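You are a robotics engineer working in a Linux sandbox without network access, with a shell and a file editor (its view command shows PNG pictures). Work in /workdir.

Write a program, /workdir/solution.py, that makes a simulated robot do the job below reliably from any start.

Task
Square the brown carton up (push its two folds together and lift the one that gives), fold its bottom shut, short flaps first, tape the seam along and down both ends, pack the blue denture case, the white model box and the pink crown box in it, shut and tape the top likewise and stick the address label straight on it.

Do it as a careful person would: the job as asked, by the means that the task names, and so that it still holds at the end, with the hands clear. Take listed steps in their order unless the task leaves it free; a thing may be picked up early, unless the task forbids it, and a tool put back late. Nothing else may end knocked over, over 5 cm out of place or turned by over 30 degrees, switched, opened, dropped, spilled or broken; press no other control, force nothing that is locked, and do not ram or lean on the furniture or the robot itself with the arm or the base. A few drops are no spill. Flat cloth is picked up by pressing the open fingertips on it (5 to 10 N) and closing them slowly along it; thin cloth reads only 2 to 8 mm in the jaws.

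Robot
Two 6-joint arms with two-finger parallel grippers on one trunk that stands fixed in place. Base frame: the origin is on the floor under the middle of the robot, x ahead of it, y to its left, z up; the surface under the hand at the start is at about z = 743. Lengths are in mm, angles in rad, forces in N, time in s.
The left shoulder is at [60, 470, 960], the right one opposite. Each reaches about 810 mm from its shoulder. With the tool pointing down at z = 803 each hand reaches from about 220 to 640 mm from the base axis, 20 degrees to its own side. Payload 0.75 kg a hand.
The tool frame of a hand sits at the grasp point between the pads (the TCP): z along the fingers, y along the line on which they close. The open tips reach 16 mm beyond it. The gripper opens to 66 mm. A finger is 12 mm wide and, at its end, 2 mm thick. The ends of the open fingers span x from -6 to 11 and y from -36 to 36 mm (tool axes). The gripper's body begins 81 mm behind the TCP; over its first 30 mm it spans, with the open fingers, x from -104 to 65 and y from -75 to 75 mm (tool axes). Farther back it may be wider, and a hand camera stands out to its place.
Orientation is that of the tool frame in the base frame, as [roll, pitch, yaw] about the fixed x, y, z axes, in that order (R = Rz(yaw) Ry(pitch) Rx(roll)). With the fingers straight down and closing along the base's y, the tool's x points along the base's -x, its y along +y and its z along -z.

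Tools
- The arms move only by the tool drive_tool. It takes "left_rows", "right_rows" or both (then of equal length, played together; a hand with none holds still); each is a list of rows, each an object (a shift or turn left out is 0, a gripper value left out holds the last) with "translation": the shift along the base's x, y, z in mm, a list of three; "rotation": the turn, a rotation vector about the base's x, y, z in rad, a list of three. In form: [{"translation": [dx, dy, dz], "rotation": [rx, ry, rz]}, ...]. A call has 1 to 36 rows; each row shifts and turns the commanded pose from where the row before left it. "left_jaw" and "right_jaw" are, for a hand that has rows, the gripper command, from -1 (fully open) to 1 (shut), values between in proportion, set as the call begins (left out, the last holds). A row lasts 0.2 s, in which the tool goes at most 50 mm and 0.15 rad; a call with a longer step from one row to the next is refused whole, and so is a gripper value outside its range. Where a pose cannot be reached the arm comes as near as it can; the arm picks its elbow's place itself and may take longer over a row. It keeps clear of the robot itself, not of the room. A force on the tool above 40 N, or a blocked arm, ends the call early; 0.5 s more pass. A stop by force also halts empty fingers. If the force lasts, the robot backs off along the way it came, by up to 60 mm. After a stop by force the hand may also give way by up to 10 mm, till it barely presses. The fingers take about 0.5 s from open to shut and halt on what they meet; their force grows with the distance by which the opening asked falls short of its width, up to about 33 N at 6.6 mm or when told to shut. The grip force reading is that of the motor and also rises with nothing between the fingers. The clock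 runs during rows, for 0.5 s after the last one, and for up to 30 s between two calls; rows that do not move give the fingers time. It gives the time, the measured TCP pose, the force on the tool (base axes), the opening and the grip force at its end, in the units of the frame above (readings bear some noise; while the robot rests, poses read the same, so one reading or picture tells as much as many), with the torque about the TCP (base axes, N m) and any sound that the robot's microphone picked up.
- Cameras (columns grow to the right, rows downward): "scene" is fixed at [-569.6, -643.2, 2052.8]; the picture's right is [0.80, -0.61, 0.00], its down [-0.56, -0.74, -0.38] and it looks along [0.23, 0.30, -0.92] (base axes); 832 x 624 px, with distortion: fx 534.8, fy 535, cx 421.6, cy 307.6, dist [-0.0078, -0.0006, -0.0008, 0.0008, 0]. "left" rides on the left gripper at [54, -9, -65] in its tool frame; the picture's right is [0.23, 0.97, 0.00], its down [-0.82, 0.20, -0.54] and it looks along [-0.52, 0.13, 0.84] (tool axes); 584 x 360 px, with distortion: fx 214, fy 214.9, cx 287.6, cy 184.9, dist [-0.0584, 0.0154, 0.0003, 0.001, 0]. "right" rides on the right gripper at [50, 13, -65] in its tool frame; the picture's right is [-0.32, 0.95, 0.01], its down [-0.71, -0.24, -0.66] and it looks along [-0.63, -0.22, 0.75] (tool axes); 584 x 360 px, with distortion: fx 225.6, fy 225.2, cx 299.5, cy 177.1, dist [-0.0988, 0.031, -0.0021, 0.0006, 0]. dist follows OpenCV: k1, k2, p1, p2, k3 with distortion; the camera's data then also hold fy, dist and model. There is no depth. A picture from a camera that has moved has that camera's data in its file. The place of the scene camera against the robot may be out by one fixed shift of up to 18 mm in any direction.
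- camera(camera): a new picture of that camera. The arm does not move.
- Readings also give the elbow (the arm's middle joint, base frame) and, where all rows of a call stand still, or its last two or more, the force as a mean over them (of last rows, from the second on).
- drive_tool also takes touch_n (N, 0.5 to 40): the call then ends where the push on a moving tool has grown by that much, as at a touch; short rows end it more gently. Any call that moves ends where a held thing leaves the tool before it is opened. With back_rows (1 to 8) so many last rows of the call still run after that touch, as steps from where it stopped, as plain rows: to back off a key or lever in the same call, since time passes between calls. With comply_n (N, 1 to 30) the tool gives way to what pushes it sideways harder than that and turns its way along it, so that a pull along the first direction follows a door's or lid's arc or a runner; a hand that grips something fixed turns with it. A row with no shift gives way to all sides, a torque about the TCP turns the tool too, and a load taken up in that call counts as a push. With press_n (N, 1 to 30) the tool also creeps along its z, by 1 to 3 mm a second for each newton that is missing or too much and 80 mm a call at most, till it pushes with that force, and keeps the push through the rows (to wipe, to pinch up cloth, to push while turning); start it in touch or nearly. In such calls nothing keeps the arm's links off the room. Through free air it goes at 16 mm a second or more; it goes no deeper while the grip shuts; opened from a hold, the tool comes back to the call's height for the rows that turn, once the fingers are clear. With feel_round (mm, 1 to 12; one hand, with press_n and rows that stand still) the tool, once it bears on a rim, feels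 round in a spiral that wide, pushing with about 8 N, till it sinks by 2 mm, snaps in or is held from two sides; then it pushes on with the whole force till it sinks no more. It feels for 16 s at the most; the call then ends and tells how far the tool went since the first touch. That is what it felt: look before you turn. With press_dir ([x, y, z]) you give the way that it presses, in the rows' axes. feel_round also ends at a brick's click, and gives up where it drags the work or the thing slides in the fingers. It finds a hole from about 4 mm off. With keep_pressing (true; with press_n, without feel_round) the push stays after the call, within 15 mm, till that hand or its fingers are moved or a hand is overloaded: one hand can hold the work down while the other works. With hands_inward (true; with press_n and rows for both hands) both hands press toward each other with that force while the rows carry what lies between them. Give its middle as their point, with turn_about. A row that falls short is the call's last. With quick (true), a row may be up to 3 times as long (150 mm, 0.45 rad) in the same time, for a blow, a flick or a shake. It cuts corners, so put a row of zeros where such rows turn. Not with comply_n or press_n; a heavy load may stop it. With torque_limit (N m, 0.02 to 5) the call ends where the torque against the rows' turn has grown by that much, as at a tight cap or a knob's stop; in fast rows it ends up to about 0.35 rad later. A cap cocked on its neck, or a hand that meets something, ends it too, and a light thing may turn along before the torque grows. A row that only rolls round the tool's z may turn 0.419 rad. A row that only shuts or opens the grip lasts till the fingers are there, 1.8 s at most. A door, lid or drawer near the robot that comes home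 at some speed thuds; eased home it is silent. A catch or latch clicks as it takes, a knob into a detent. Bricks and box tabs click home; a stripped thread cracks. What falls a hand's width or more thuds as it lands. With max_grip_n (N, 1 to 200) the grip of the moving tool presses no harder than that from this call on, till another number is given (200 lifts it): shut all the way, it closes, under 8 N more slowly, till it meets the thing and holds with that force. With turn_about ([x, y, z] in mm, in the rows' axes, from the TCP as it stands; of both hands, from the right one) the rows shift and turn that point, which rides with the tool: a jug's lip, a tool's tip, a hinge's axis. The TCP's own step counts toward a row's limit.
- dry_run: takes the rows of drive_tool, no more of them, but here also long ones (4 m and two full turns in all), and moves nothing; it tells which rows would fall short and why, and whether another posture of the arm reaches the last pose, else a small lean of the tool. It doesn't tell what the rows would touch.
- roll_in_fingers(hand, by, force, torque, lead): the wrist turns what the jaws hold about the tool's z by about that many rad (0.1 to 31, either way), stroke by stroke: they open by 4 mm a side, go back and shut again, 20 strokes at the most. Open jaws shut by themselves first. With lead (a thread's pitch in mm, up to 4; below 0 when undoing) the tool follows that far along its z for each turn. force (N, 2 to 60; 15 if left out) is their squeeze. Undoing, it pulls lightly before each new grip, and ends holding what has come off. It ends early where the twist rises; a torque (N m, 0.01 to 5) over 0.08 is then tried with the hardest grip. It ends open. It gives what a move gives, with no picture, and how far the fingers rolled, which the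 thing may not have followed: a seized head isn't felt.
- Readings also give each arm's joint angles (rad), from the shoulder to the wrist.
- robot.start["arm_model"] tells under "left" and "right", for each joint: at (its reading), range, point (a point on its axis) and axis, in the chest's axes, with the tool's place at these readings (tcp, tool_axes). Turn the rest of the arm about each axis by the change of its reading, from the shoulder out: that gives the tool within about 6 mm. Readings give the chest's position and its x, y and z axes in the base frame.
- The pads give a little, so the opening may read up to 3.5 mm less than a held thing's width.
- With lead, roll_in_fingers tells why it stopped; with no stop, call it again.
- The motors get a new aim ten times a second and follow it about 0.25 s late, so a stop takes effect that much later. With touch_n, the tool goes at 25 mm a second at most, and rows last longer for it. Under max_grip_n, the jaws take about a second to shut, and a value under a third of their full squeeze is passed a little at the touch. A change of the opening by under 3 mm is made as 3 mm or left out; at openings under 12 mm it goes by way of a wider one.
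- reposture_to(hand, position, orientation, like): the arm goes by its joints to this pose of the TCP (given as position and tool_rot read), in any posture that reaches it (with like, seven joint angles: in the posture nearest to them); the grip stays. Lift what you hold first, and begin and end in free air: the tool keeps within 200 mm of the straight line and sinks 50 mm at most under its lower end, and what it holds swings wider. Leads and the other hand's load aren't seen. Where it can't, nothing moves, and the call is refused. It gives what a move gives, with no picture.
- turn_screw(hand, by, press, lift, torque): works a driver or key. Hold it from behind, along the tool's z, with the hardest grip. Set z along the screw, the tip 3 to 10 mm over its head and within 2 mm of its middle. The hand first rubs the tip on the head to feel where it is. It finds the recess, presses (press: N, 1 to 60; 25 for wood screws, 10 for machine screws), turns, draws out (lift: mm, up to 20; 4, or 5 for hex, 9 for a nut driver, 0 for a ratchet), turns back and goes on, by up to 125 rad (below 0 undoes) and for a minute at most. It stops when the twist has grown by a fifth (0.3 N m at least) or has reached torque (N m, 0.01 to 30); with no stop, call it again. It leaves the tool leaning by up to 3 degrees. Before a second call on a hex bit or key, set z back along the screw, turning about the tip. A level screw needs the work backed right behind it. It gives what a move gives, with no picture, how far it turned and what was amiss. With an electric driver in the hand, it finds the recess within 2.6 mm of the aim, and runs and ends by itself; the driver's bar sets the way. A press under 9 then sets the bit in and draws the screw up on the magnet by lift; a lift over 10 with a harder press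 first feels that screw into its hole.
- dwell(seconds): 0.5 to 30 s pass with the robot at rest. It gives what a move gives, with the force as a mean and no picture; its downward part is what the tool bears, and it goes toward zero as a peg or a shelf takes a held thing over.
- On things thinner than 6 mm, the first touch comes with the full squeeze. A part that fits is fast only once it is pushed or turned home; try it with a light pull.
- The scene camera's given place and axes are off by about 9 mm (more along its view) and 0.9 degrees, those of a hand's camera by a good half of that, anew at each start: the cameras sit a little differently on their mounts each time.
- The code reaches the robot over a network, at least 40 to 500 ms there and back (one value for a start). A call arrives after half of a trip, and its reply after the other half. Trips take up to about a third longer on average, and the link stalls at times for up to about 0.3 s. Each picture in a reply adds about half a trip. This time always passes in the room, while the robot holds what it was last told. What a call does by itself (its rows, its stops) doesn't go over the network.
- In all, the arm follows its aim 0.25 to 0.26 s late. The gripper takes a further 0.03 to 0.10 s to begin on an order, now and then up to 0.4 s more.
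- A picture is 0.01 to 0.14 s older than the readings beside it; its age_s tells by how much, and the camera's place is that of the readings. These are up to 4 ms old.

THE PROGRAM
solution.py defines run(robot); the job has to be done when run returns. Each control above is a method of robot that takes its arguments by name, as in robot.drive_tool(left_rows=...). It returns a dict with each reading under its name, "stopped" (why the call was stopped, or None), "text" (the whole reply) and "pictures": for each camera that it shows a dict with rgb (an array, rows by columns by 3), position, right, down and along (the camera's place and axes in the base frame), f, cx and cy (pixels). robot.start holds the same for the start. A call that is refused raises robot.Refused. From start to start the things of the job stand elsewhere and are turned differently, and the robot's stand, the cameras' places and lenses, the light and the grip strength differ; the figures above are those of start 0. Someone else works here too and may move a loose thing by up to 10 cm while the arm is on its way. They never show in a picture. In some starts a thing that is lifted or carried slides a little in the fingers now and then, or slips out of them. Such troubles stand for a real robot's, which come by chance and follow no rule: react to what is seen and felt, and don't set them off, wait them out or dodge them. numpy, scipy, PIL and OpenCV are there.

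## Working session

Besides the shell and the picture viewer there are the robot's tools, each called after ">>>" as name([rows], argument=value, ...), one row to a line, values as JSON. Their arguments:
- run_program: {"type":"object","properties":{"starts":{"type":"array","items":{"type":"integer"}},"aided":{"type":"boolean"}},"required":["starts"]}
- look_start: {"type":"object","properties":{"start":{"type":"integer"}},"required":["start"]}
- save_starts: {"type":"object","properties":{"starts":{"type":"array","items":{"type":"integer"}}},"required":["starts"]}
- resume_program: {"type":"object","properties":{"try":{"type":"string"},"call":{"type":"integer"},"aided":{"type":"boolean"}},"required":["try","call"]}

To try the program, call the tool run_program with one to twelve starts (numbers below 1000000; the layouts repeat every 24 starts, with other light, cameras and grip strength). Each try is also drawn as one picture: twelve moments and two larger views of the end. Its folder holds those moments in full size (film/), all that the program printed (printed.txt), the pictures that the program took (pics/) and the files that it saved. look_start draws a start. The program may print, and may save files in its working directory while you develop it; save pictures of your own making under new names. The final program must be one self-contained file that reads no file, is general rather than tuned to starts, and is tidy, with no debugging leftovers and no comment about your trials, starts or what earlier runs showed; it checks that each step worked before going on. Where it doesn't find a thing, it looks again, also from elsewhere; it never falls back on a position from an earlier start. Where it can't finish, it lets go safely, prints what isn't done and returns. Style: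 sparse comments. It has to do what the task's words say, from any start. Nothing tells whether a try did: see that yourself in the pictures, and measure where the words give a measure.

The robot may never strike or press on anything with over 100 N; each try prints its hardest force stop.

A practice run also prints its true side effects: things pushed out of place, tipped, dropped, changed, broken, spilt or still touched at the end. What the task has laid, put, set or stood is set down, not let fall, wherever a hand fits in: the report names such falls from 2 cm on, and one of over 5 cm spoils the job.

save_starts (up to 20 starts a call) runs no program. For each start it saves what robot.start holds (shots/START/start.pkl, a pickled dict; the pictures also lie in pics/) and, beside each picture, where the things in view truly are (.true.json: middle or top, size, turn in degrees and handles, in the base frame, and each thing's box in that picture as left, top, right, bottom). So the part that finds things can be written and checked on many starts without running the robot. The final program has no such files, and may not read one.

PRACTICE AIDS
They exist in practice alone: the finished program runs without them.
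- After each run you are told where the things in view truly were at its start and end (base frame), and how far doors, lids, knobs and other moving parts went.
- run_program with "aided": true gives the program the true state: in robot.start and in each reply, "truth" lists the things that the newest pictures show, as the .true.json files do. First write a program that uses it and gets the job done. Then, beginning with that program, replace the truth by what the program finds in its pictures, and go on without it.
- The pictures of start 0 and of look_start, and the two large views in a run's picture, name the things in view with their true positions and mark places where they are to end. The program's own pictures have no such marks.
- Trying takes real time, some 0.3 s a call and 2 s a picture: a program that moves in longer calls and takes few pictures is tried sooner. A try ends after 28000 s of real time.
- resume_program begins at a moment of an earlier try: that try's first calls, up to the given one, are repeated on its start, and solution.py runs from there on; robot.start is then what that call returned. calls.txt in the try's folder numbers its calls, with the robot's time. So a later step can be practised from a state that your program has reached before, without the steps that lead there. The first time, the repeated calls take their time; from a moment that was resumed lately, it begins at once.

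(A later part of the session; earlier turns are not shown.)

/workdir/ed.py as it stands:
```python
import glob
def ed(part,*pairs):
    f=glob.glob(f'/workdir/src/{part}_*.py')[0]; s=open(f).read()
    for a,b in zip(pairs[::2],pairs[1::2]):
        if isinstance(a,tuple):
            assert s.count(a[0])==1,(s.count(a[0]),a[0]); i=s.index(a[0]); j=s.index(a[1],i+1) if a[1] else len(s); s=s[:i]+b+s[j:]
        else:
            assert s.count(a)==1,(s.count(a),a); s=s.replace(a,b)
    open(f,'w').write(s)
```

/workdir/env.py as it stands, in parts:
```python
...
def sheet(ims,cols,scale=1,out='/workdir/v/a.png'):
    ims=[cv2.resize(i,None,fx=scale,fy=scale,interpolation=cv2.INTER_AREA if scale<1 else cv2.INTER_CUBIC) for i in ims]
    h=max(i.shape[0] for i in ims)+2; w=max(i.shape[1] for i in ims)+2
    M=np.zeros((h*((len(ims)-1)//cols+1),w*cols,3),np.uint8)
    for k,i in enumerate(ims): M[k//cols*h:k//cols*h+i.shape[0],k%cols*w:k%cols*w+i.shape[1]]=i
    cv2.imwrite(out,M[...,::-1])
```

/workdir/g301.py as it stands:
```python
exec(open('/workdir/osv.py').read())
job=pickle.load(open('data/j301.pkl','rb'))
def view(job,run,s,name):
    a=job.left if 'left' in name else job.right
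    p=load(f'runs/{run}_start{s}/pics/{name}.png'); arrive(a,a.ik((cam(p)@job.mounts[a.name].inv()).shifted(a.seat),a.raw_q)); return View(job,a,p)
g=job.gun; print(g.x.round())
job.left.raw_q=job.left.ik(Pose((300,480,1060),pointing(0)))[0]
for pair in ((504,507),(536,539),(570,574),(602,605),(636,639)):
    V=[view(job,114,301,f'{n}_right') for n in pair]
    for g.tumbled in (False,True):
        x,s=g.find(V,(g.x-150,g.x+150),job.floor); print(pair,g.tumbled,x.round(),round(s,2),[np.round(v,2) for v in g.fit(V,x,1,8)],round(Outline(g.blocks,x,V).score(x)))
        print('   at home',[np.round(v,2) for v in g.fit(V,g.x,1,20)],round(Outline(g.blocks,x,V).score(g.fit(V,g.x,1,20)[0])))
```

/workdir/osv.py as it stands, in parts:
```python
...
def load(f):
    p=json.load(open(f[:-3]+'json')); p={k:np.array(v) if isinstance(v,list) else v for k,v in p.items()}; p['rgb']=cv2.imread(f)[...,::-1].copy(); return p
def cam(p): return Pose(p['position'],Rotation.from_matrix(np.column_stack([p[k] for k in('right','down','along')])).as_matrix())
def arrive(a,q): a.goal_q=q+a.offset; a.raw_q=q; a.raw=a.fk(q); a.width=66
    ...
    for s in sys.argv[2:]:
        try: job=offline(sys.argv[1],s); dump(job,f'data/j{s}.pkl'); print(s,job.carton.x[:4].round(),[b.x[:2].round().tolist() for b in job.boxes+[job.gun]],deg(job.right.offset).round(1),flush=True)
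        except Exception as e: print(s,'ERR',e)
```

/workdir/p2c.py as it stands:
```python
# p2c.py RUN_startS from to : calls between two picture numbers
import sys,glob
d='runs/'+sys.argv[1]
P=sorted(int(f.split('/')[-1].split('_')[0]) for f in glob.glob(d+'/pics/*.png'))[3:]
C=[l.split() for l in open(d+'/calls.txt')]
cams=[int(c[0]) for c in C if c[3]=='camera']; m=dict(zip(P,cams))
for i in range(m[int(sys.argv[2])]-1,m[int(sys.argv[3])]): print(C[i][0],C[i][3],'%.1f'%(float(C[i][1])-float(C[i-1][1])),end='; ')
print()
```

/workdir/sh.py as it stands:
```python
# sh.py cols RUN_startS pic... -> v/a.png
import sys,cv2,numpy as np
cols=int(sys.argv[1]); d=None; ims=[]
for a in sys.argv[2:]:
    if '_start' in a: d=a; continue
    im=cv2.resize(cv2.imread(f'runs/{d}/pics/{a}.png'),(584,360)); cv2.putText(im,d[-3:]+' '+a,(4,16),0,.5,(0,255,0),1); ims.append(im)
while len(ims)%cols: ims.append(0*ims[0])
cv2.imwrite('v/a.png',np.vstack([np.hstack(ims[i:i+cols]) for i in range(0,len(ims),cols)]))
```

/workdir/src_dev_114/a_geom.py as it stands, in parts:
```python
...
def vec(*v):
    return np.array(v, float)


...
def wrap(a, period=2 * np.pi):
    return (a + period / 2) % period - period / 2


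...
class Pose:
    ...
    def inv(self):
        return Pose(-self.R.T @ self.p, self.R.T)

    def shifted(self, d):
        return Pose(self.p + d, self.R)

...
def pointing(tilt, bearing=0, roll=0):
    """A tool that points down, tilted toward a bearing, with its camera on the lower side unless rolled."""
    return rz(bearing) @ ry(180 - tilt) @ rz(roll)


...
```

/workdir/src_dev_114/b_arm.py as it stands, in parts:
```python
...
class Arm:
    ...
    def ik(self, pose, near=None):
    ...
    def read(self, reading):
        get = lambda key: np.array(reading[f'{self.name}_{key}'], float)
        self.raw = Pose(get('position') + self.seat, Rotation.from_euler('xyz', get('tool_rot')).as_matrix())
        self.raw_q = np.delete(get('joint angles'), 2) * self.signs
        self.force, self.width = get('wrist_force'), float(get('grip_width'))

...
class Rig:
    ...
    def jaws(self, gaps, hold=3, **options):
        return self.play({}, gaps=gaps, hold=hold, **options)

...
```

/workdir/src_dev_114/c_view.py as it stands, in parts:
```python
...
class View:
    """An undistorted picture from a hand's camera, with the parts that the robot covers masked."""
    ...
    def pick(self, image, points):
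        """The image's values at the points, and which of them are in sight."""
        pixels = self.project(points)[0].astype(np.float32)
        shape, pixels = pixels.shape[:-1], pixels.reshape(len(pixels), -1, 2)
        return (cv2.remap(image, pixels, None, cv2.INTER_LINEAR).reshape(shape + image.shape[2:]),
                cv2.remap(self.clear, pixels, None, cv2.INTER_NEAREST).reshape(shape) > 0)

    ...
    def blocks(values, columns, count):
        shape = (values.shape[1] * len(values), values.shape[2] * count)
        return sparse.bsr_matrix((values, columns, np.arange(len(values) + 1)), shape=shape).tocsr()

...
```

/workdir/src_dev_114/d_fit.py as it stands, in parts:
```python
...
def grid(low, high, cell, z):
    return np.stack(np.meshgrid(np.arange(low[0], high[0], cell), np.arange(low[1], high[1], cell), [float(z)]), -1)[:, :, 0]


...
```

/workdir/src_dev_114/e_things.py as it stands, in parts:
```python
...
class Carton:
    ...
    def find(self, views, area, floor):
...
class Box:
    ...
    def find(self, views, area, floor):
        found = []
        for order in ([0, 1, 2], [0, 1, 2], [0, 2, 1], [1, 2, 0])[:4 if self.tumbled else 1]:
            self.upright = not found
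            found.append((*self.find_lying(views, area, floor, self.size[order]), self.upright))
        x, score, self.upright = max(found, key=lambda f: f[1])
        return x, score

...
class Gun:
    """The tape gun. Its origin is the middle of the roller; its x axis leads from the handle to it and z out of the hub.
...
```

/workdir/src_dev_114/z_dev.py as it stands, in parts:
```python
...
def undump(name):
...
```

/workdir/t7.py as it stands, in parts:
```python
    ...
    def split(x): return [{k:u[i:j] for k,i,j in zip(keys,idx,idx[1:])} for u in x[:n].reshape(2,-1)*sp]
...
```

```bash
cd /workdir && export OMP_NUM_THREADS=1 && cat env.py; cat src/z_dev.py
```

```text
import glob as _g
for _f in sorted(_g.glob('/workdir/src/[a-z]_*.py')): exec(compile(open(_f).read(),_f,'exec'))
def sheet(ims,cols,scale=1,out='/workdir/v/a.png'):
    ims=[cv2.resize(i,None,fx=scale,fy=scale,interpolation=cv2.INTER_AREA if scale<1 else cv2.INTER_CUBIC) for i in ims]
    h=max(i.shape[0] for i in ims)+2; w=max(i.shape[1] for i in ims)+2
    M=np.zeros((h*((len(ims)-1)//cols+1),w*cols,3),np.uint8)
    for k,i in enumerate(ims): M[k//cols*h:k//cols*h+i.shape[0],k%cols*w:k%cols*w+i.shape[1]]=i
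    cv2.imwrite(out,M[...,::-1])
import pickle, time, os, sys, traceback
np.set_printoptions(precision=1, suppress=True, linewidth=170)
class Spy:
    def __init__(s, robot, n=0, T=None):
        s.r = robot; s.start = robot.start; s.Refused = robot.Refused; s.n = n; s.T = T or {}; s.now = {}; s.fresh = set(); s.t0 = time.time()
        s.note(robot.start); s.last = robot.start; s.file = open('log.txt', 'w')
    def note(s, o):
        if o.get('truth') is not None:
            s.now = {t['name']: t for t in o['truth']}; s.T.update(s.now); s.fresh |= set(s.now)
    def log(s, *a): print('#%d' % s.n, *a, file=s.file, flush=True)
    def __getattr__(s, name):
        if name.startswith('__'): raise AttributeError(name)
        def f(**kw):
            s.n += 1
            try: o = getattr(s.r, name)(**kw)
            except s.Refused as e:
                s.log('REFUSED', name, e); raise
            s.note(o)
            if name in ('drive_tool', 'reposture_to'):
                s.last = o; s.fresh = set()
                extra = [l for l in o['text'].split('\n') if l and not l.startswith(('left_', 'right_', 'left joints', 'right joints', 'chest', 'time', 'stops so far'))]
                if extra: s.log('  ', ' | '.join(extra)[:200])
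            return o
        return f
    def state(s):
        out = []
        for n, t in s.now.items():
            if 'carton' in n and 'leaflet' not in n and 'inside' not in n and t.get('size', [0])[0] < 250:
                n = ''.join('k' if w == 'back' else w[0] for w in n.split()[2:] if w != 'flap') or 'C'
                if n in ('kw', 'rw') or abs(t.get('now', 9)) < 2: continue
                out.append('%s=%d' % (n, t['now']) if 'now' in t else '%s=%s y%d t%d' % (n, [int(v) for v in t['centre']], t['yaw'], t['tilt']))
        return ' '.join(sorted(out))
class Pk(pickle.Pickler):
    def persistent_id(s, o):
        if isinstance(o, type) and globals().get(o.__name__) is o and o is not Rotation: return o.__name__
        if isinstance(o, Spy): return '@robot'
class Un(pickle.Unpickler):
    def persistent_load(s, n): return globals().get('spy') if n == '@robot' else globals()[n]
def dump(o, name):
    with open(name, 'wb') as f: Pk(f, 4).dump(o)
def undump(name):
    o = Un(open(name, 'rb')).load(); job = o[0] if isinstance(o, tuple) else o
    if isinstance(job, Job) and not hasattr(job, 'gun_home'):
        job.gun_home, job.in_hand = job.gun.x, None; job.packed = {b: vec(39 * s, 0, 0) for b, s in getattr(job, 'packed', {}).items()}
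        for a in job.arms: a.least_width = -1
        for b, (s, r, p, d) in zip(job.boxes, (((83,57,38),8,(.625,.425,0),(3,4,2)),((78,54,46),0,(1,.3,.35),0),((45,37,25),4.5,(.74,.415,0),(0,1,2)))):
            b.size, b.radius, b.patch, b.tumbled, b.upright = vec(*s), r, p, False, True; b.x[4:] += d
    if isinstance(job, Job) and job.gun.x is not None and len(job.gun.x) == 4:
        job.gun.x = vec(*job.gun.x, 0, 0); job.gun_home = job.gun.x if job.gun_home is None else vec(*job.gun_home[:4], 0, 0)
        if hasattr(job, 'held'): job.held.x = job.held.x - vec(0, 0, 4 * ('x' in job.held.__dict__), 0, 0, 0)
    if isinstance(job, Job):
        for a in job.arms: a.__dict__.setdefault('adrift', False)
    return o
def trace(*a):
    if 'spy' not in globals(): return print(*a)
    if a[0] == 'bare': a = ('bare', *['%d..%d' % (g[0], g[-1]) for g in np.split(a[1], np.flatnonzero(np.diff(a[1]) > 4) + 1) if len(g)])
    spy.log('>', *a)
    if a[0] == 'FAILED': print(spy.n, *a)
View.__getstate__ = lambda s: {k: v for k, v in s.__dict__.items() if k not in ('tone', 'lines', 'features')}
def instrument():
    acc, pic = Bench.accept, Bench.pictures
    def accept(s, thing, x, score):
        if s.space is not None or score < .5: trace('see', thing.name.split()[0], ' '.join('%.0f' % v for v in x), '%.2f' % score, spy.state() if thing is s.carton else [(t['centre'], t['yaw']) for n, t in spy.now.items() if n.endswith(thing.name)])
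        return acc(s, thing, x, score)
    def pictures(s, *arms):
        v = pic(s, *arms); spy.now = {k: spy.T[k] for k in spy.fresh}
        if s.space is not None: dump((s, v, spy.now), 'v%d.pkl' % spy.n)
        return v
    note0 = Rig.note; map0 = Bench.map_table
    Bench.map_table = lambda s, views: (dump((s, views, spy.T, None), 'views.pkl'), map0(s, views))
    def note(s, reply, moved):
        goals = {a: a.goal for a in moved}; push = {a: a.push for a in moved}; ok = note0(s, reply, moved)
        if moved and s.space is not None:
            C = frame(s.carton.x) if s.carton.lying else s.carton.rim; I = lambda v: ','.join('%.0f' % k for k in v)
            at = [f for f in traceback.extract_stack() if f.name not in Rig.__dict__ and f.name[0] != '<'][-1]
            spy.log('%s:%d' % (at.name, at.lineno), *['%s tip %s lag %s push %s F %s w%.0f' % (a.name[0].upper(), I(C.inv() @ (a.pose @ (2.5, 0, 16))), I(C.R.T @ (goals[a].p - a.pose.p)), I(C.R.T @ push[a]), I(C.R.T @ a.force), a.width) for a in moved])
        return ok
    Bench.accept, Bench.pictures, Rig.note = accept, pictures, note
    guide0 = Taping.guide
    def guide(s, rim, stops, *a, **k):
        heard = guide0(s, rim, stops, *a, **k)
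        g, w = spy.now.get('red tape gun'), spy.now.get('brown carton') or spy.T.get('brown carton')
        if g and w and stops[-1] is not SHOWN:
            n = rz(w['yaw'])[:, 1]; n = n * np.sign(n @ rim.R[:, 1]); mid = vec(*w['centre']); mid = mid - n * 72 * np.sign((mid - rim.p) @ n)
            c, h = (vec(*g['centre']) - mid) @ n, (vec(*g['handles'][0]) - mid) @ n
            model = s.carton.rim.inv() @ (s.right.pose @ s.held.grip(s.held.x).inv())
            e = np.cross(n, UP); cx, hx = (vec(*g['centre']) - mid) @ e, (vec(*g['handles'][0]) - mid) @ e
            a = np.arctan2(cx - hx, g['handles'][0][2] - g['centre'][2]) + np.arctan2(17, 93)
            heard_ = 'x %.0f z %.0f ' % (cx + 143 * np.sin(a) + 53 * np.cos(a), g['centre'][2] - w['centre'][2] - 45.5 - 143 * np.cos(a) + 53 * np.sin(a))
            spy.log('> roller', np.round(stops[-1]).astype(int), 'aim %.0f model %.0f true y %.0f tilt %d w %.1f' % ((s.carton.rim.inv() @ rim.p)[1], model.p[1], c + (c - h) * 1.54, g['tilt'], s.right.width), true_grip(s)[5:14], heard_, heard[7:])
        return heard
    Taping.guide = guide
def dev(robot, steps, state=None):
    global spy
    spy = Spy(robot); instrument()
    if state: job, spy.n, spy.T = undump('/workdir/runs/%s.pkl' % state)
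    else: job = Job(spy)
    for step in steps.split():
        try: eval('job.' + step + '()' * ('(' not in step))
        except Failed as e: trace('FAILED', step, e, [f.name + ':%d' % f.lineno for f in traceback.extract_tb(e.__traceback__)[2:]]); dump((job, spy.n, spy.T), 'fail.pkl'); break
        dump((job, spy.n, spy.T), '%d.pkl' % spy.n); trace('==', step, 'cpu %.0f' % time.process_time())
    return job
def true_grip(job):
    t = spy.now.get('red tape gun') if 'spy' in globals() else None
    if not t: return ''
    c, h = job.right.pose.inv() @ vec(*t['centre']), job.right.pose.inv() @ vec(*t['handles'][0]); d = c - h
    return 'true swing %.0f pry %.0f h %s' % (deg(np.arctan2(d[2], -d[0])), deg(np.arcsin(d[1] / norm(d)) - np.arctan2(17, 93)), h.round())
```

```bash
cd /workdir && export OMP_NUM_THREADS=1 && sed -i "s#pickle.load(open('data/j301.pkl','rb'))#undump('data/j301.pkl')#" g301.py && time python3 g301.py; cat src/y_job.py
```

```text
[ 433. -458.  771.  -21.    0.    0.]
(504, 507) False [ 432. -456.  768.   78.    0.    0.] 0.5 [array([ 431.5, -456. ,  768.7,   80.1,    0. ,    0. ]), np.float64(0.48), np.int64(1)] 66
   at home [array([ 430.9, -456.4,  769.6,  -19.9,    0. ,    0. ]), np.float64(0.72), np.int64(1)] 98
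(504, 507) True [ 430. -457.  770.  -20.   -1.    0.] 0.7 [array([ 430.2, -456.6,  770.3,  -20.4,   -0.9,    0.4]), np.float64(0.69), np.int64(1)] 99
   at home [array([ 430.9, -456.4,  769.5,  -19.9,   -0.2,    0.1]), np.float64(0.66), np.int64(1)] 99
(536, 539) False [ 431. -456.  769.   82.    0.    0.] 0.5 [array([ 431.7, -456. ,  768.5,   79.6,    0. ,    0. ]), np.float64(0.5), np.int64(1)] 70
   at home [array([ 431.3, -456.2,  768.9,  -19.7,    0. ,    0. ]), np.float64(0.69), np.int64(1)] 98
(536, 539) True [ 431. -457.  770.  -20.   -1.    0.] 0.68 [array([ 430.5, -456.6,  769.9,  -20.4,   -0.9,    0.3]), np.float64(0.69), np.int64(1)] 101
   at home [array([ 431.5, -456.1,  768.7,  -19.5,    0.3,    0.1]), np.float64(0.65), np.int64(1)] 97
(570, 574) False [ 432. -456.  769.   80.    0.    0.] 0.48 [array([ 431.8, -455.8,  768.4,   79.4,    0. ,    0. ]), np.float64(0.51), np.int64(1)] 67
   at home [array([ 430.9, -456.3,  769.5,  -20.1,    0. ,    0. ]), np.float64(0.72), np.int64(1)] 100
(570, 574) True [ 431. -457.  770.  -20.   -1.    0.] 0.71 [array([ 430.5, -456.5,  769.8,  -20.4,   -0.8,    0.2]), np.float64(0.72), np.int64(1)] 101
   at home [array([ 431. , -456.3,  769.3,  -20. ,   -0.2,    0.1]), np.float64(0.64), np.int64(1)] 99
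(602, 605) False [ 432. -456.  769.   80.    0.    0.] 0.49 [array([ 431.6, -455.9,  768.6,   81.3,    0. ,    0. ]), np.float64(0.5), np.int64(1)] 64
   at home [array([ 431. , -456.4,  769.7,  -20.5,    0. ,    0. ]), np.float64(0.71), np.int64(1)] 96
(602, 605) True [ 431. -457.  770.  -20.   -1.    0.] 0.68 [array([ 430.7, -456.5,  769.9,  -20.3,   -0.7,    0.3]), np.float64(0.68), np.int64(1)] 97
   at home [array([ 431.1, -456.4,  769.5,  -20.6,   -0.6,    0. ]), np.float64(0.66), np.int64(1)] 96
(636, 639) False [ 431. -456.  769.   80.    0.    0.] 0.49 [array([ 431.5, -455.7,  768.9,   78. ,    0. ,    0. ]), np.float64(0.47), np.int64(1)] 66
   at home [array([ 430.8, -456.1,  769.9,  -20.7,    0. ,    0. ]), np.float64(0.72), np.int64(1)] 97
(636, 639) True [ 430. -456.  770.  -20.   -1.    0.] 0.7 [array([ 430.1, -456.4,  770.5,  -20.4,   -0.8,    0.4]), np.float64(0.71), np.int64(1)] 99
   at home [array([ 430.8, -456.2,  769.7,  -20.8,   -0.7,   -0.1]), np.float64(0.67), np.int64(1)] 98

# ---------------------------------------------------------------- the job

class Job(Squaring, Folding, Taping, Packing, Labelling):
    def work_margin(self, rim):
        return min([self.gun_room(rim) - 15] + [self.margin(ways, 'carton') for ways in self.folding_ways(rim)]
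                   + [self.margin(ways, 'carton', self.gun.name) for ways in self.taping_ways(rim)])

    def clear_space(self):
        """Moves aside a box that leaves the carton no spot within easy reach of both hands."""
        margin = lambda spot: min(self.work_margin(spot.raised(HEIGHT + FLAP)), self.standing_room(spot) - 20,
                                  self.landing_room(spot, 34), self.lifting_margin(self.carton.turned(spot), spot) + 10)
        for _ in range(3):
            boxes = {box.name: self.things.pop(box.name) for box in self.boxes}
            best, cleared = choose(self.work_spots(), margin, 18, 30)
            self.things.update(boxes)
            if choose(self.work_spots(), margin, 13, 30)[1] >= min(cleared - 5, 13):
                return
            wanted = [Block(best @ Pose(10 * EY), (LENGTH + 100, WIDTH + 20, 200))]
            box = choose(sorted(self.boxes, key=lambda b: wanted[0].distance(b.x[:3])), lambda b: self.plan_fetching(b)[0][0], 4)[0]
            taker = self.nearest_arm(box)
            if not self.attempt(lambda: self.move_box(box, taker, wanted, lambda spot: wanted[0].distance(spot.p) - 70)):
                self.recover(box)

    def turn(self, spots, later):
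        for gap, play in zip((CLAMP, 26, 46, CLAMP), (18, 45, 70, 70)):
            if self.carton.x[4] > SKEW and self.carton.lying:
                self.square()
            self.slide_for(self.turning_spots, lambda spot: 3 * self.lifting_margin(self.carton, spot), (play, 0))
            if self.turn_over(spots(), later, gap):
                return
        raise Failed('the carton does not turn over')

    def stand_on_top(self):
        self.turn(self.work_spots, lambda spot: self.work_margin(spot.raised(HEIGHT + FLAP)) / 2)

    def lay_on_side(self):
        self.turn(lambda: self.turning_spots(flaps=45), lambda spot: self.plan_turn(self.carton.turned(spot), spot)[1])

    def stand_upright(self):
        def later(spot):
            upright = self.carton.turned(spot)
            return min(self.fetching_margin(box, upright.blocks(upright.x)) - unhindered[box] + 10 for box in self.boxes)

        unhindered = {box: self.fetching_margin(box, []) for box in self.boxes}
        self.turn(self.packing_spots, later)

    def keep_in_reach(self):
        """Slides the carton to where both hands can fold, tape and label it."""
        def margin(spot):
            rim = spot.raised(self.carton.rim.p[2] - self.floor)
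            return min(self.work_margin(rim), 2 * self.plan_label(rim)[1] + 2 if self.packed else 99)
        self.slide_for(self.work_spots, margin, (6, 2, 0))

    def take_gun(self):
        if self.gun.tumbled:
            self.find_gun()
        self.keep_in_reach()
        super().take_gun()

    def finish(self):
        """Puts down what the hands still hold and takes them clear."""
        if len(self.right.load) and not self.in_hand:
            self.put_gun_away()
        for box in self.boxes:
            self.put_back(box)
        for arm in self.arms:
            self.attempt(lambda: self.station(arm))
        self.attempt(lambda: self.jaws(dict.fromkeys(self.free_arms(), OPEN)))


def run(robot):
    job = Job(robot)
    stages = [('find the things', job.survey), ('square the carton up', job.clear_space, job.square),
              ('fold the bottom shut', job.stand_on_top, job.keep_in_reach, job.fold_flaps), ('tape the bottom', job.tape),
              ('pack the three things', job.lay_on_side, job.stand_upright, job.pack),
              ('fold the top shut', job.keep_in_reach, job.fold_flaps), ('tape the top', job.tape),
              ('stick the label on', job.stick_label)]
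    try:
        while stages:
            for step in stages[0][1:]:
                step()
            del stages[0]
    except (Failed, robot.Refused) as trouble:
        print(f'Stopped: {trouble}. Not done: {", ".join(stage[0] for stage in stages)}.')
    job.finish()
real	0m25.030s
user	0m24.734s
sys	0m0.208s
```

```bash
cd /workdir && cat runs/114_start296/printed.txt; ls runs/114_start296/pics | grep png | awk -F_ '$1>300 && $1<560' | tr '\n' ' '; echo; python3 p2c.py 114_start296 441 450; python3 sh.py 3 114_start296 $(ls runs/114_start296/pics | grep png | awk -F_ '$1>395 && $1<482' | sed 's/.png//' | tail -12)
```

```text
Setback: a thing has slipped out of the right hand.
303_left.png 304_right.png 323_left.png 324_right.png 329_right.png 332_right.png 350_left.png 353_left.png 357_left.png 360_left.png 383_left.png 386_left.png 389_left.png 393_left.png 396_left.png 403_left.png 406_left.png 410_left.png 413_left.png 437_left.png 441_left.png 450_right.png 453_right.png 458_left.png 459_right.png 463_left.png 466_right.png 469_right.png 472_right.png 476_right.png 479_right.png 492_left.png 495_left.png 499_left.png 502_left.png 523_left.png 526_left.png 541_right.png 544_right.png 548_left.png 549_right.png 552_left.png 555_right.png 
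393 camera 0.1; 394 drive_tool 1.2; 395 drive_tool 4.1; 396 drive_tool 2.0; 397 drive_tool 1.6; 398 drive_tool 2.3; 399 drive_tool 1.8; 400 reposture_to 0.8; 401 dwell 1.1; 402 camera 0.1; 
```

View /workdir/v/a.png

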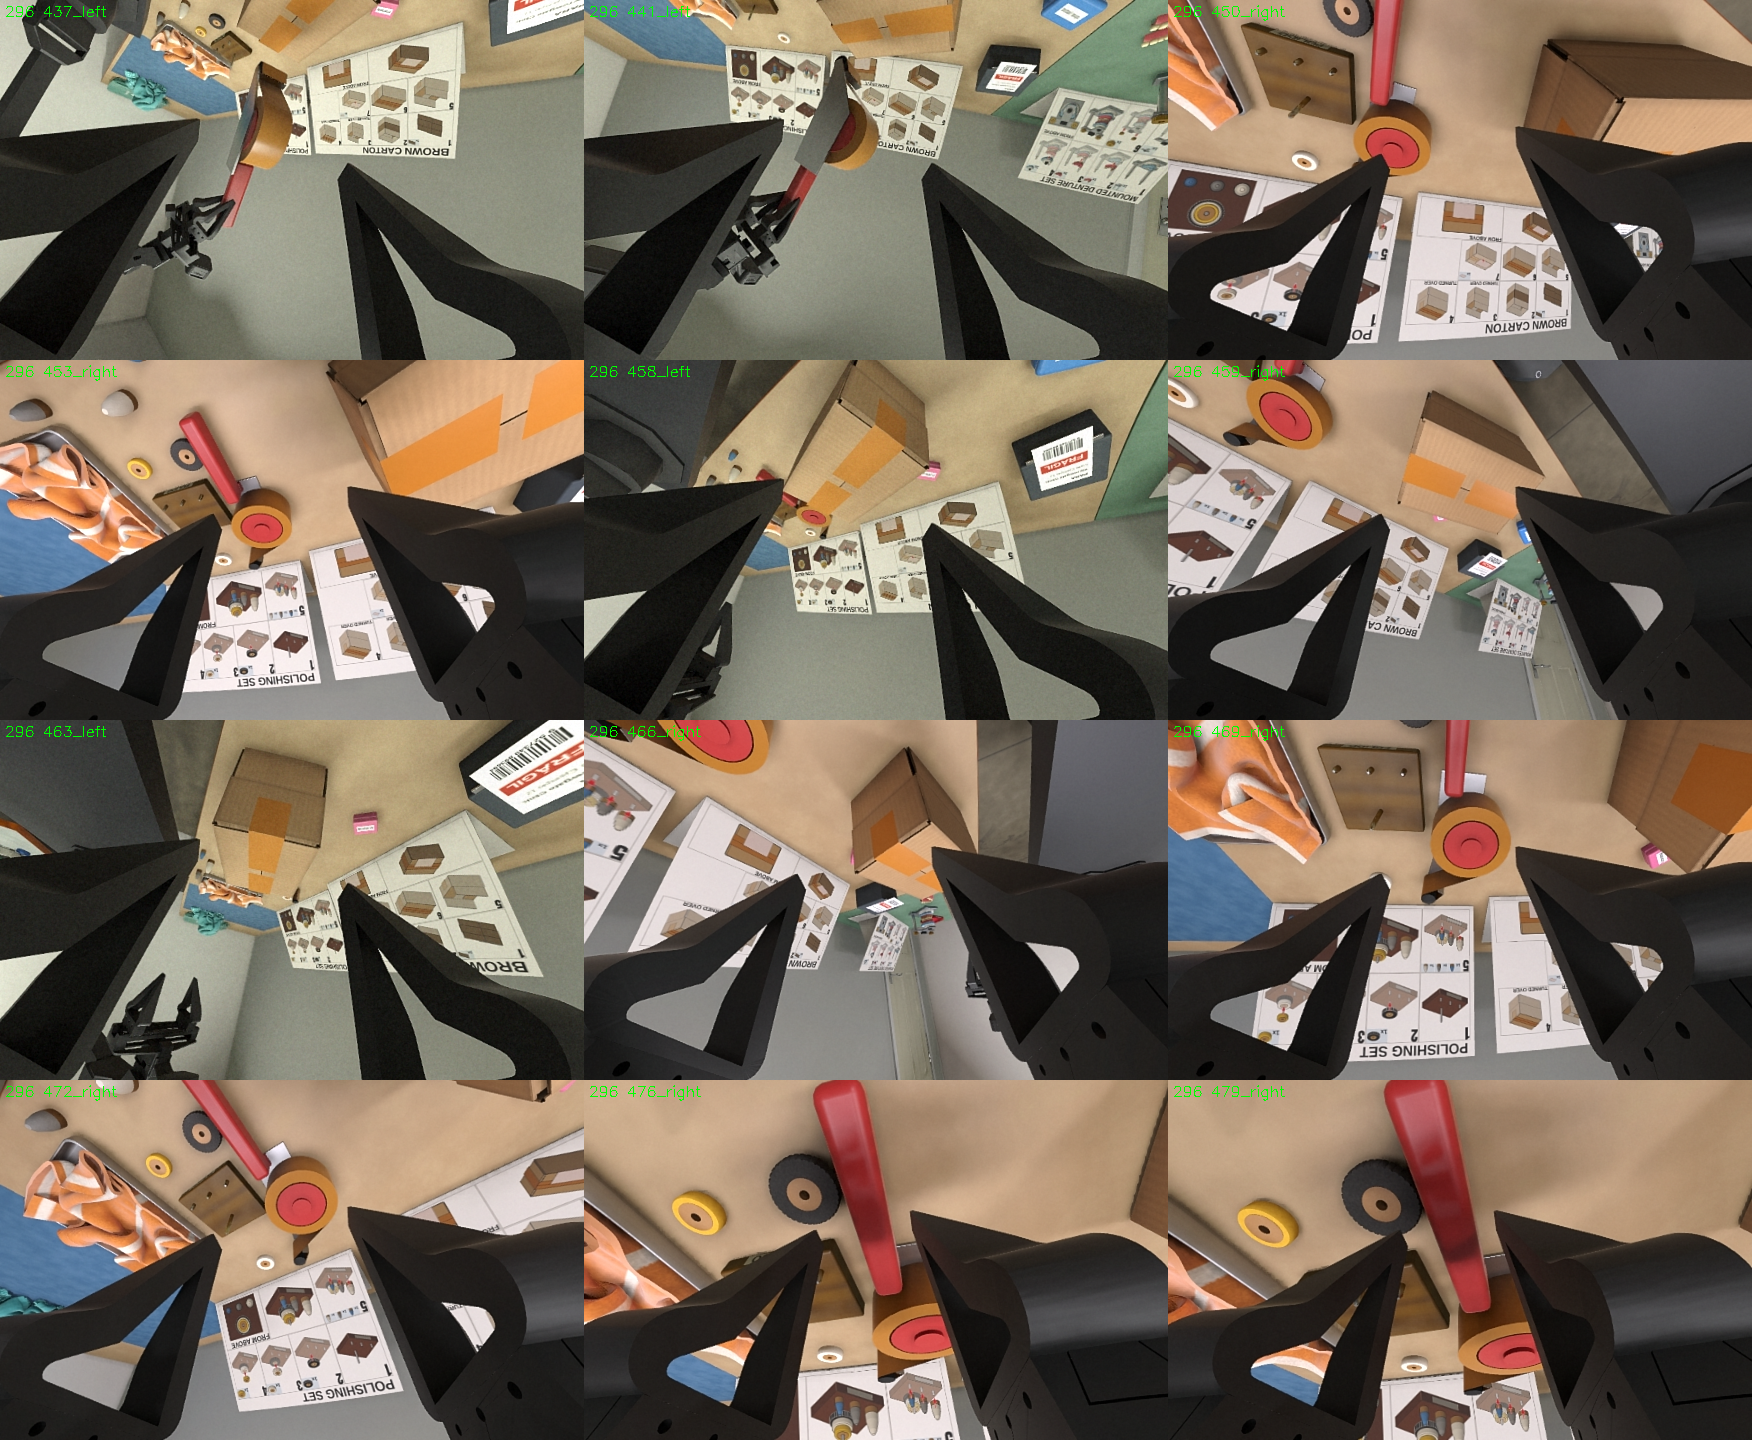

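```bash
cd /workdir && ls runs/114_start296/pics | grep png | awk -F_ '$1>555' | tr '\n' ' '; echo; cat > top.py <<'E'
# top.py RUN S x0 y0 x1 y1 pics... -> top views
exec(open('/workdir/osv.py').read())
def view(job,run,s,name):
    a=job.left if 'left' in name else job.right
    p=load(f'runs/{run}_start{s}/pics/{name}.png'); arrive(a,a.ik((cam(p)@job.mounts[a.name].inv()).shifted(a.seat),a.raw_q)); return View(job,a,p)
if sys.argv[0].endswith('top.py'):
    run,s=sys.argv[1:3]; job=undump(f'data/j{s}.pkl'); b=list(map(float,sys.argv[3:7])); ims=[]
    for n in sys.argv[7:]:
        v=view(job,run,s,n); im=v.pick(v.rgb,grid(b[:2],b[2:],1,job.floor+6))[0].transpose(1,0,2)[::-1,::-1].copy(); cv2.putText(im,n,(4,16),0,.5,(0,255,0),1)
        P=lambda p:np.rint(vec(b[3],b[2])-np.array(p)[...,1::-1]).astype(np.int32)
        for t in job.gun.blocks(job.gun.x): cv2.polylines(im,[cv2.convexHull(P(t.corners))],True,(0,0,255))
        ims.append(im)
    sheet(ims,5)
E
python3 top.py 114 296 250 -520 700 -180 000_right 320_right 324_right 329_right 450_right 472_right 541_right 544_right 2>&1 | tail -1; ls runs/114_start296/pics | grep png | awk -F_ '$1<303' | tr '\n' ' '
```

```text
1001_right.png 1025_left.png 1026_right.png 1031_left.png 1032_right.png 581_left.png 582_right.png 586_left.png 587_right.png 613_left.png 614_right.png 618_left.png 619_right.png 624_left.png 625_right.png 630_left.png 634_left.png 650_left.png 653_left.png 659_left.png 660_right.png 665_left.png 671_left.png 694_left.png 697_left.png 702_left.png 703_right.png 709_right.png 714_right.png 733_right.png 736_right.png 754_left.png 755_right.png 779_left.png 780_right.png 812_left.png 813_right.png 829_left.png 830_right.png 834_right.png 837_right.png 854_left.png 857_left.png 861_left.png 864_left.png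 883_left.png 886_left.png 889_left.png 893_left.png 896_left.png 902_left.png 905_left.png 909_left.png 912_left.png 937_left.png 940_left.png 954_right.png 957_right.png 961_left.png 962_right.png 965_left.png 968_right.png 973_left.png 976_left.png 980_left.png 988_right.png 991_right.png 998_right.png 
FileNotFoundError: [Errno 2] No such file or directory: 'runs/114_start296/pics/320_right.json'
000_left.png 000_right.png 000_scene.png 008_left.png 012_left.png 015_left.png 019_left.png 023_left.png 026_left.png 030_left.png 033_left.png 037_left.png 041_left.png 044_left.png 048_left.png 052_left.png 058_left.png 062_left.png 068_left.png 072_left.png 076_left.png 081_right.png 085_right.png 088_right.png 092_right.png 095_right.png 099_right.png 102_right.png 106_right.png 109_right.png 113_right.png 116_right.png 120_right.png 123_right.png 129_right.png 133_right.png 138_right.png 142_right.png 145_right.png 150_left.png 151_right.png 165_left.png 166_right.png 179_left.png 180_right.png 215_left.png 216_right.png 245_left.png 246_right.png 250_left.png 251_right.png 271_left.png 272_right.png 
```

```bash
cd /workdir && python3 top.py 114 296 250 -520 700 -180 081_right 088_right 324_right 453_right 472_right 541_right 544_right 830_right 954_right 957_right; python3 p2c.py 114_start296 526 541;  python3 p2c.py 114_start296 940 954
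```

```text
475 camera 0.1; 476 drive_tool 1.2; 477 drive_tool 4.2; 478 drive_tool 1.6; 479 reposture_to 1.3; 480 drive_tool 2.2; 481 drive_tool 2.4; 482 drive_tool 4.8; 483 drive_tool 1.4; 484 drive_tool 1.2; 485 drive_tool 1.6; 486 reposture_to 1.3; 487 drive_tool 2.6; 488 dwell 1.1; 489 camera 0.1; 
877 camera 0.1; 878 drive_tool 1.2; 879 drive_tool 4.2; 880 drive_tool 1.7; 881 reposture_to 1.3; 882 drive_tool 2.2; 883 drive_tool 2.4; 884 drive_tool 4.8; 885 drive_tool 1.4; 886 drive_tool 1.2; 887 drive_tool 1.6; 888 reposture_to 1.3; 889 drive_tool 2.4; 890 dwell 1.1; 891 camera 0.1; 
```

View /workdir/v/a.png

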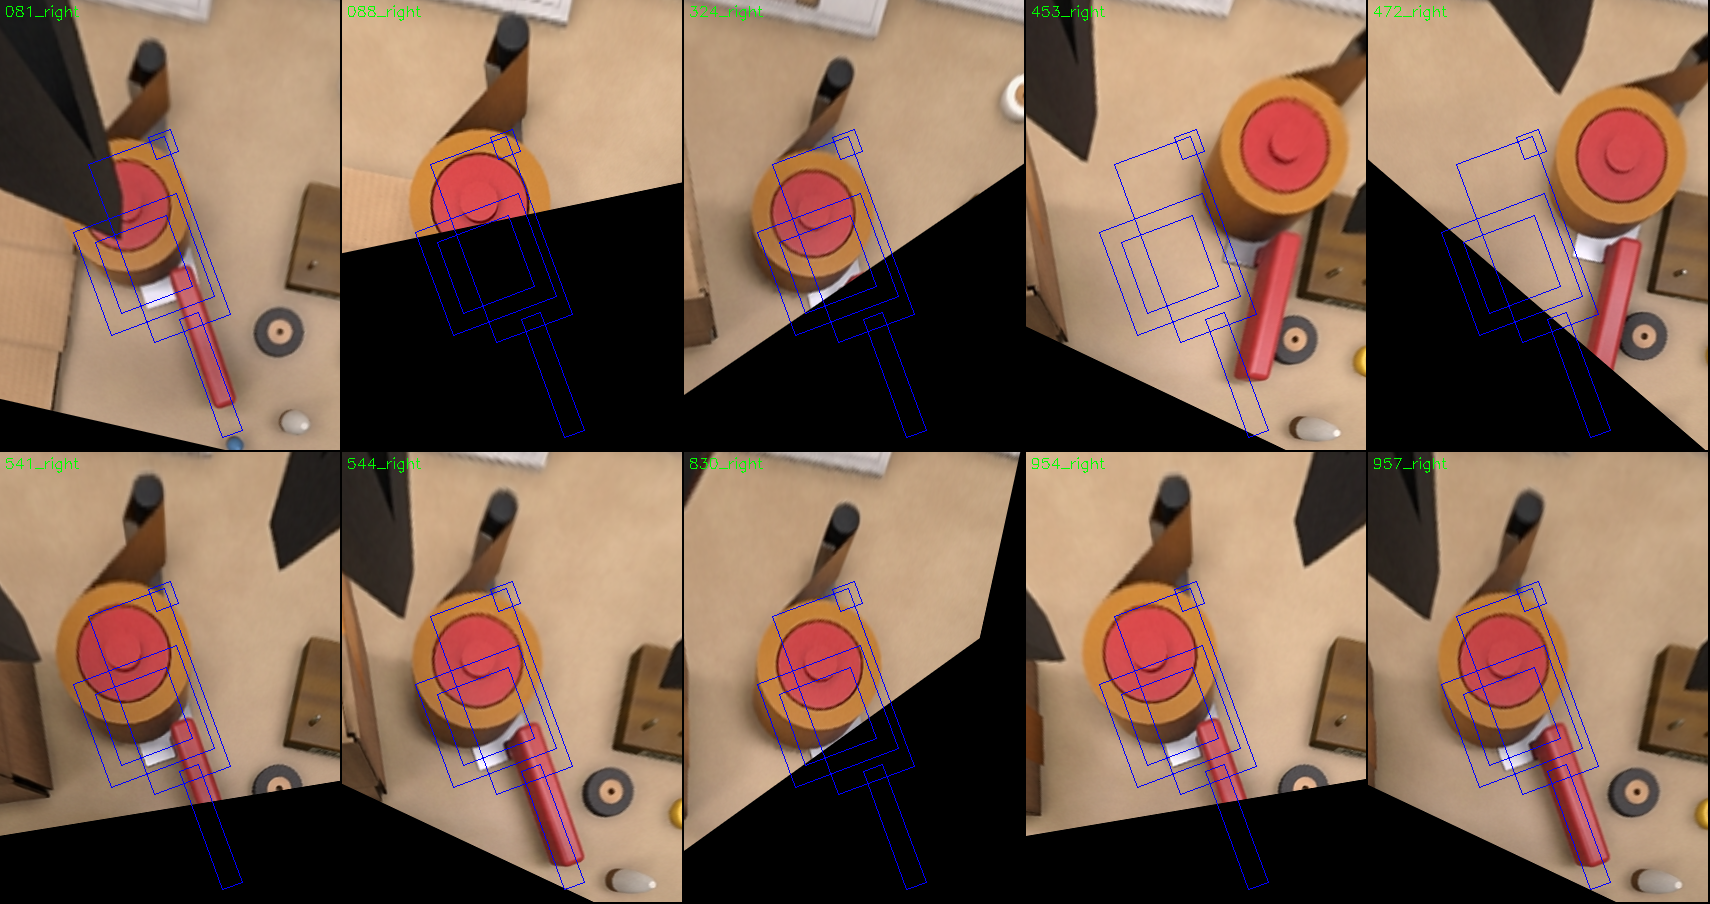

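```bash
cd /workdir && export OMP_NUM_THREADS=1 && python3 - <<'E'
from ed import ed
ed('e',"for yaws in np.split(np.arange(0, 360, 4), 3 if self.tumbled else 1):","for yaws in np.split(np.arange(0, 360, 4), 3 if pitch else 6):")
ed('j',"""        if not 15 < right.width < 30:
            self.jaws({right: 50})""","""        gun.tumbled = True
        if not 15 < right.width < 30:
            self.jaws({right: 50})""","right.least_width, gun.tumbled = 15, True","right.least_width = 15")
E
time python3 g301.py | grep -v 'at home' | cut -c1-70; cat chk.py; python3 chk.py 114 294 295 296 297
```

```text
[ 433. -458.  771.  -21.    0.    0.]
(504, 507) False [ 431. -457.  770.  -20.    0.    0.] 0.73 [array([ 4
(504, 507) True [ 430. -457.  770.  -20.   -1.    0.] 0.7 [array([ 430
(536, 539) False [ 431. -457.  770.  -20.    0.    0.] 0.69 [array([ 4
(536, 539) True [ 431. -457.  770.  -20.   -1.    0.] 0.68 [array([ 43
(570, 574) False [ 431. -456.  770.  -20.    0.    0.] 0.74 [array([ 4
(570, 574) True [ 431. -457.  770.  -20.   -1.    0.] 0.71 [array([ 43
(602, 605) False [ 431. -456.  770.  -20.    0.    0.] 0.74 [array([ 4
(602, 605) True [ 431. -457.  770.  -20.   -1.    0.] 0.68 [array([ 43
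(636, 639) False [ 430. -456.  770.  -20.    0.    0.] 0.74 [array([ 4
(636, 639) True [ 430. -456.  770.  -20.   -1.    0.] 0.7 [array([ 430
# chk.py RUN start... -> v/a.png : bottom tape (2), inside (1), top tape ends (2), label (1)
import sys,cv2,glob,re,numpy as np
rows=[]
for s in sys.argv[2:]:
    d=f'runs/{sys.argv[1]}_start{s}/pics'
    P=sorted((int(f.split('/')[-1].split('_')[0]),f.split('_')[-1][0],f) for f in glob.glob(d+'/*.png') if 'scene' not in f)[2:]
    seq='';idx=[];i=0
    while i<len(P):
        idx.append(i)
        if i+1<len(P) and P[i+1][0]==P[i][0]+1: seq+='P'; i+=2
        else: seq+=P[i][1]; i+=1
    b=[m.end()-2 for m in re.finditer('rrP+lr',seq)]
    ins=[m.start()+1 for m in re.finditer('(ll|rr)PPP',seq) if m.start()<b[-1]][-1]
    b=[x for x in b if P[idx[x]][0]>330]
    pick=[idx[b[0]],idx[b[0]+1],idx[ins],idx[b[-1]],idx[b[-1]+1],len(P)-1]
    row=[]
    for k in pick:
        im=cv2.resize(cv2.imread(P[k][2])[:250,110:474],(320,220)); cv2.putText(im,f'{s} {P[k][0]}',(4,14),0,.45,(0,255,0),1); row.append(im)
    rows.append(np.hstack(row))
cv2.imwrite('v/a.png',np.vstack(rows))
real	0m26.076s
user	0m26.037s
sys	0m0.119s
```

View /workdir/v/a.png

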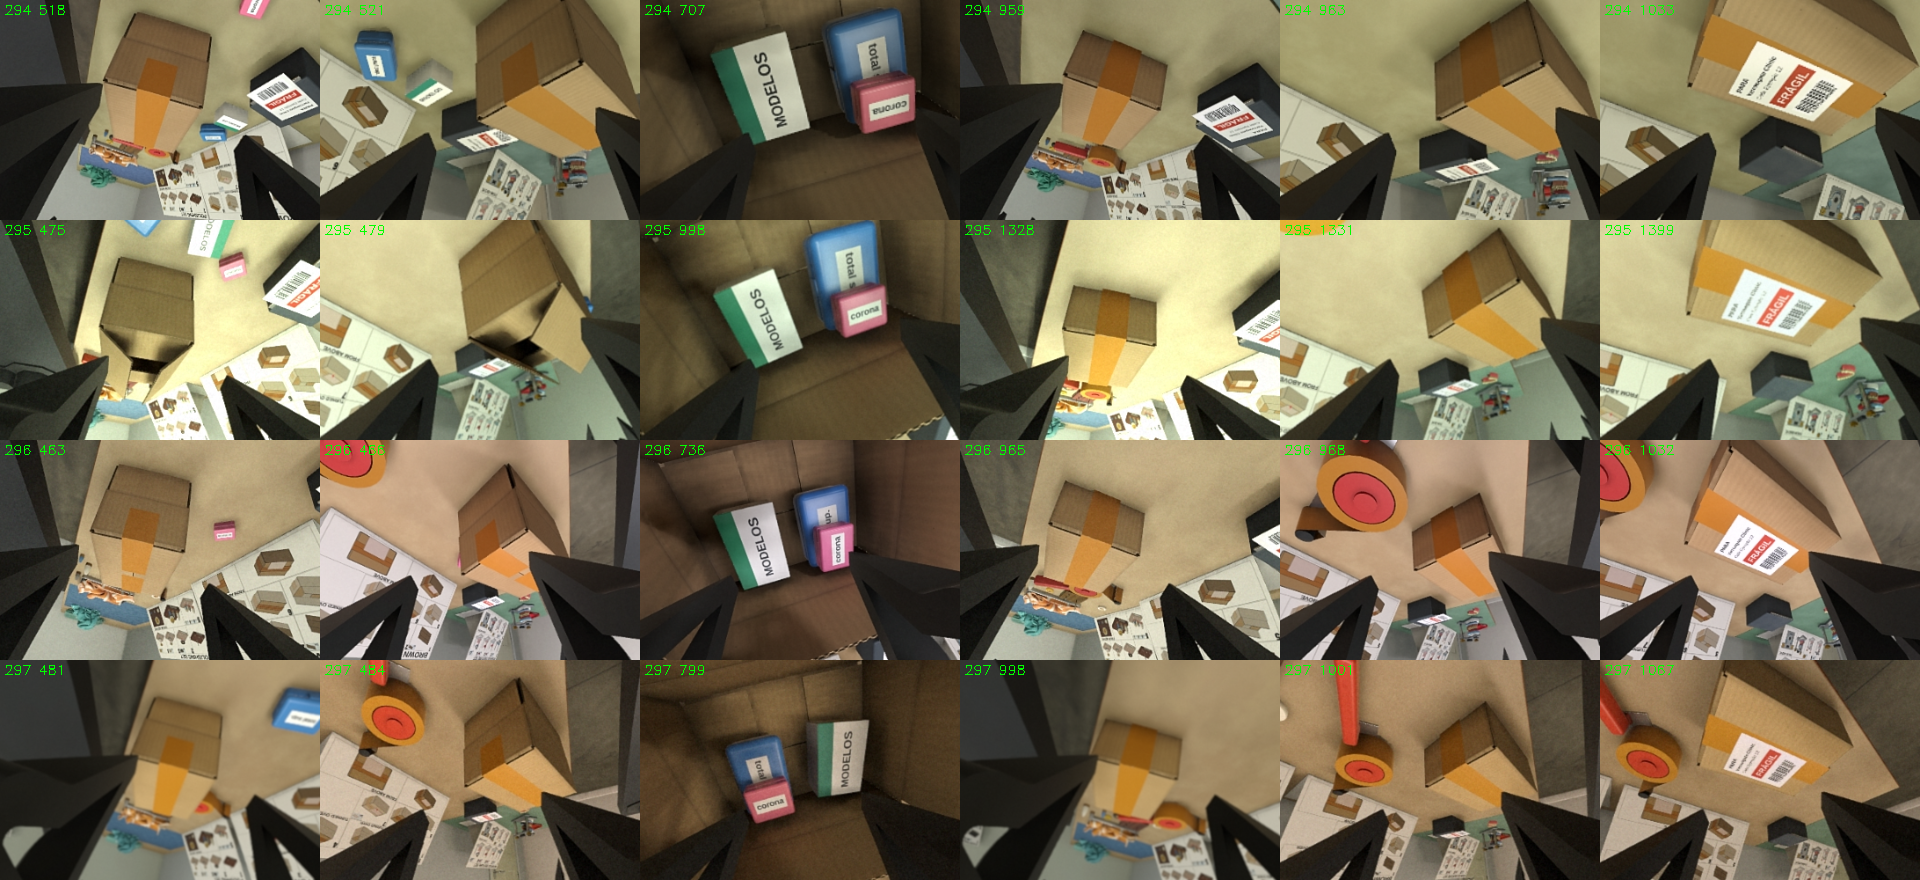

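```bash
cd /workdir && export OMP_NUM_THREADS=1 && cat > gall.py <<'E'
exec(open('/workdir/top.py').read())
import re
run=sys.argv[1]
fit0=Gun.fit; L=[]
def fit(s,v,x,sc,r):
    y,sh,_=fit0(s,v,x,9,r); L.append((y,sh,sc)); return y,min(sh,sc),sc
Gun.fit=fit
for s in sys.argv[2:]:
    job=undump(f'data/j{s}.pkl'); g=job.gun
    job.left.raw_q=job.left.ik(Pose((300,480,1060),pointing(0)))[0]
    P=sorted((int(f.split('/')[-1].split('_')[0]),f.split('_')[-1][0],f.split('/')[-1][:-4]) for f in glob.glob(f'runs/{run}_start{s}/pics/*.png') if 'scene' not in f)[38:]
    seq='';idx=[];i=0
    while i<len(P):
        idx.append(i)
        if i+1<len(P) and P[i+1][0]==P[i][0]+1: seq+='P'; i+=2
        else: seq+=P[i][1]; i+=1
    for m in list(re.finditer('llrrP',seq))[:3]:
        V=[view(job,run,s,P[idx[m.start()+k]][2]) for k in (2,3)]; L.clear()
        x,sc=g.find(V,(g.x-150,g.x+150),job.floor)
        ok=lambda y:abs(wrap(y[3]-g.x[3],360))<12
        T=max([l for l in L if ok(l[0])],key=lambda l:min(l[1:]),default=(0,0,0)); F=max([l for l in L if not ok(l[0])],key=lambda l:min(l[1:]))
        print(s,P[idx[m.start()+2]][0],wrap(x-g.x,360)[:4].round(),'true share %.2f col %.2f | false share %.2f col %.2f yaw %d'%(*T[1:],*F[1:],wrap(F[0][3]-g.x[3],360)),flush=True)
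E
time python3 gall.py 114 294 295 296 297 298 299 300 301 302 303 304 305
```

```text
294 506 [-10.  -4.  -1.   1.] true share 0.37 col 0.97 | false share 0.31 col 0.50 yaw 166
294 948 [-12.  -0.  -0.   3.] true share 0.41 col 0.97 | false share 0.30 col 0.50 yaw 168
296 450 [ 81. -97.  -0. -34.] true share 0.00 col 0.00 | false share 0.42 col 0.95 yaw -34
296 541 [26. 14. -3. -0.] true share 0.43 col 0.95 | false share 0.25 col 0.44 yaw -122
296 954 [27. 13. -5. -0.] true share 0.36 col 0.97 | false share 0.22 col 0.39 yaw -130
297 469 [ 2. -4. -2. -1.] true share 0.65 col 0.98 | false share 0.38 col 0.41 yaw -153
297 987 [ 2. -5. -2. -0.] true share 0.63 col 0.98 | false share 0.41 col 0.40 yaw -153
298 542 [-2. -2.  3. -2.] true share 0.69 col 0.97 | false share 0.35 col 0.56 yaw 178
298 655 [-1.  2.  3. -0.] true share 0.63 col 0.97 | false share 0.25 col 0.56 yaw -167
298 1153 [-2. -1.  3. -1.] true share 0.68 col 0.97 | false share 0.31 col 0.56 yaw 178
299 455 [-5. -2. -1.  1.] true share 0.60 col 0.97 | false share 0.37 col 0.54 yaw 62
299 895 [-1. -2. -1. -0.] true share 0.60 col 0.97 | false share 0.36 col 0.55 yaw 69
300 435 [ 5.  1. -4.  1.] true share 0.69 col 0.89 | false share 0.42 col 0.55 yaw 28
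300 877 [ 5.  1. -4.  1.] true share 0.64 col 0.90 | false share 0.41 col 0.55 yaw 28
301 504 [-2.  2. -1.  1.] true share 0.73 col 0.83 | false share 0.50 col 0.90 yaw 99
302 446 [ 0.  3. -2. -0.] true share 0.64 col 0.90 | false share 0.17 col 0.44 yaw 177
302 1027 [-0.  2. -2.  0.] true share 0.62 col 0.91 | false share 0.16 col 0.28 yaw -123
303 492 [-0.  0. -1. -0.] true share 0.69 col 0.97 | false share 0.25 col 0.43 yaw 175
303 1084 [ 0.  1. -1. -0.] true share 0.67 col 0.97 | false share 0.27 col 0.43 yaw 174
304 494 [-0.  2. -2.  0.] true share 0.71 col 0.90 | false share 0.37 col 0.50 yaw -121
304 977 [-1.  3. -1.  0.] true share 0.72 col 0.89 | false share 0.21 col 0.30 yaw -84
305 496 [ 1.  0. -1. -0.] true share 0.69 col 0.65 | false share 0.33 col 0.41 yaw -22
305 1044 [ 1.  1. -1. -0.] true share 0.70 col 0.65 | false share 0.32 col 0.39 yaw -150
real	0m28.607s
user	0m28.511s
sys	0m0.265s
```

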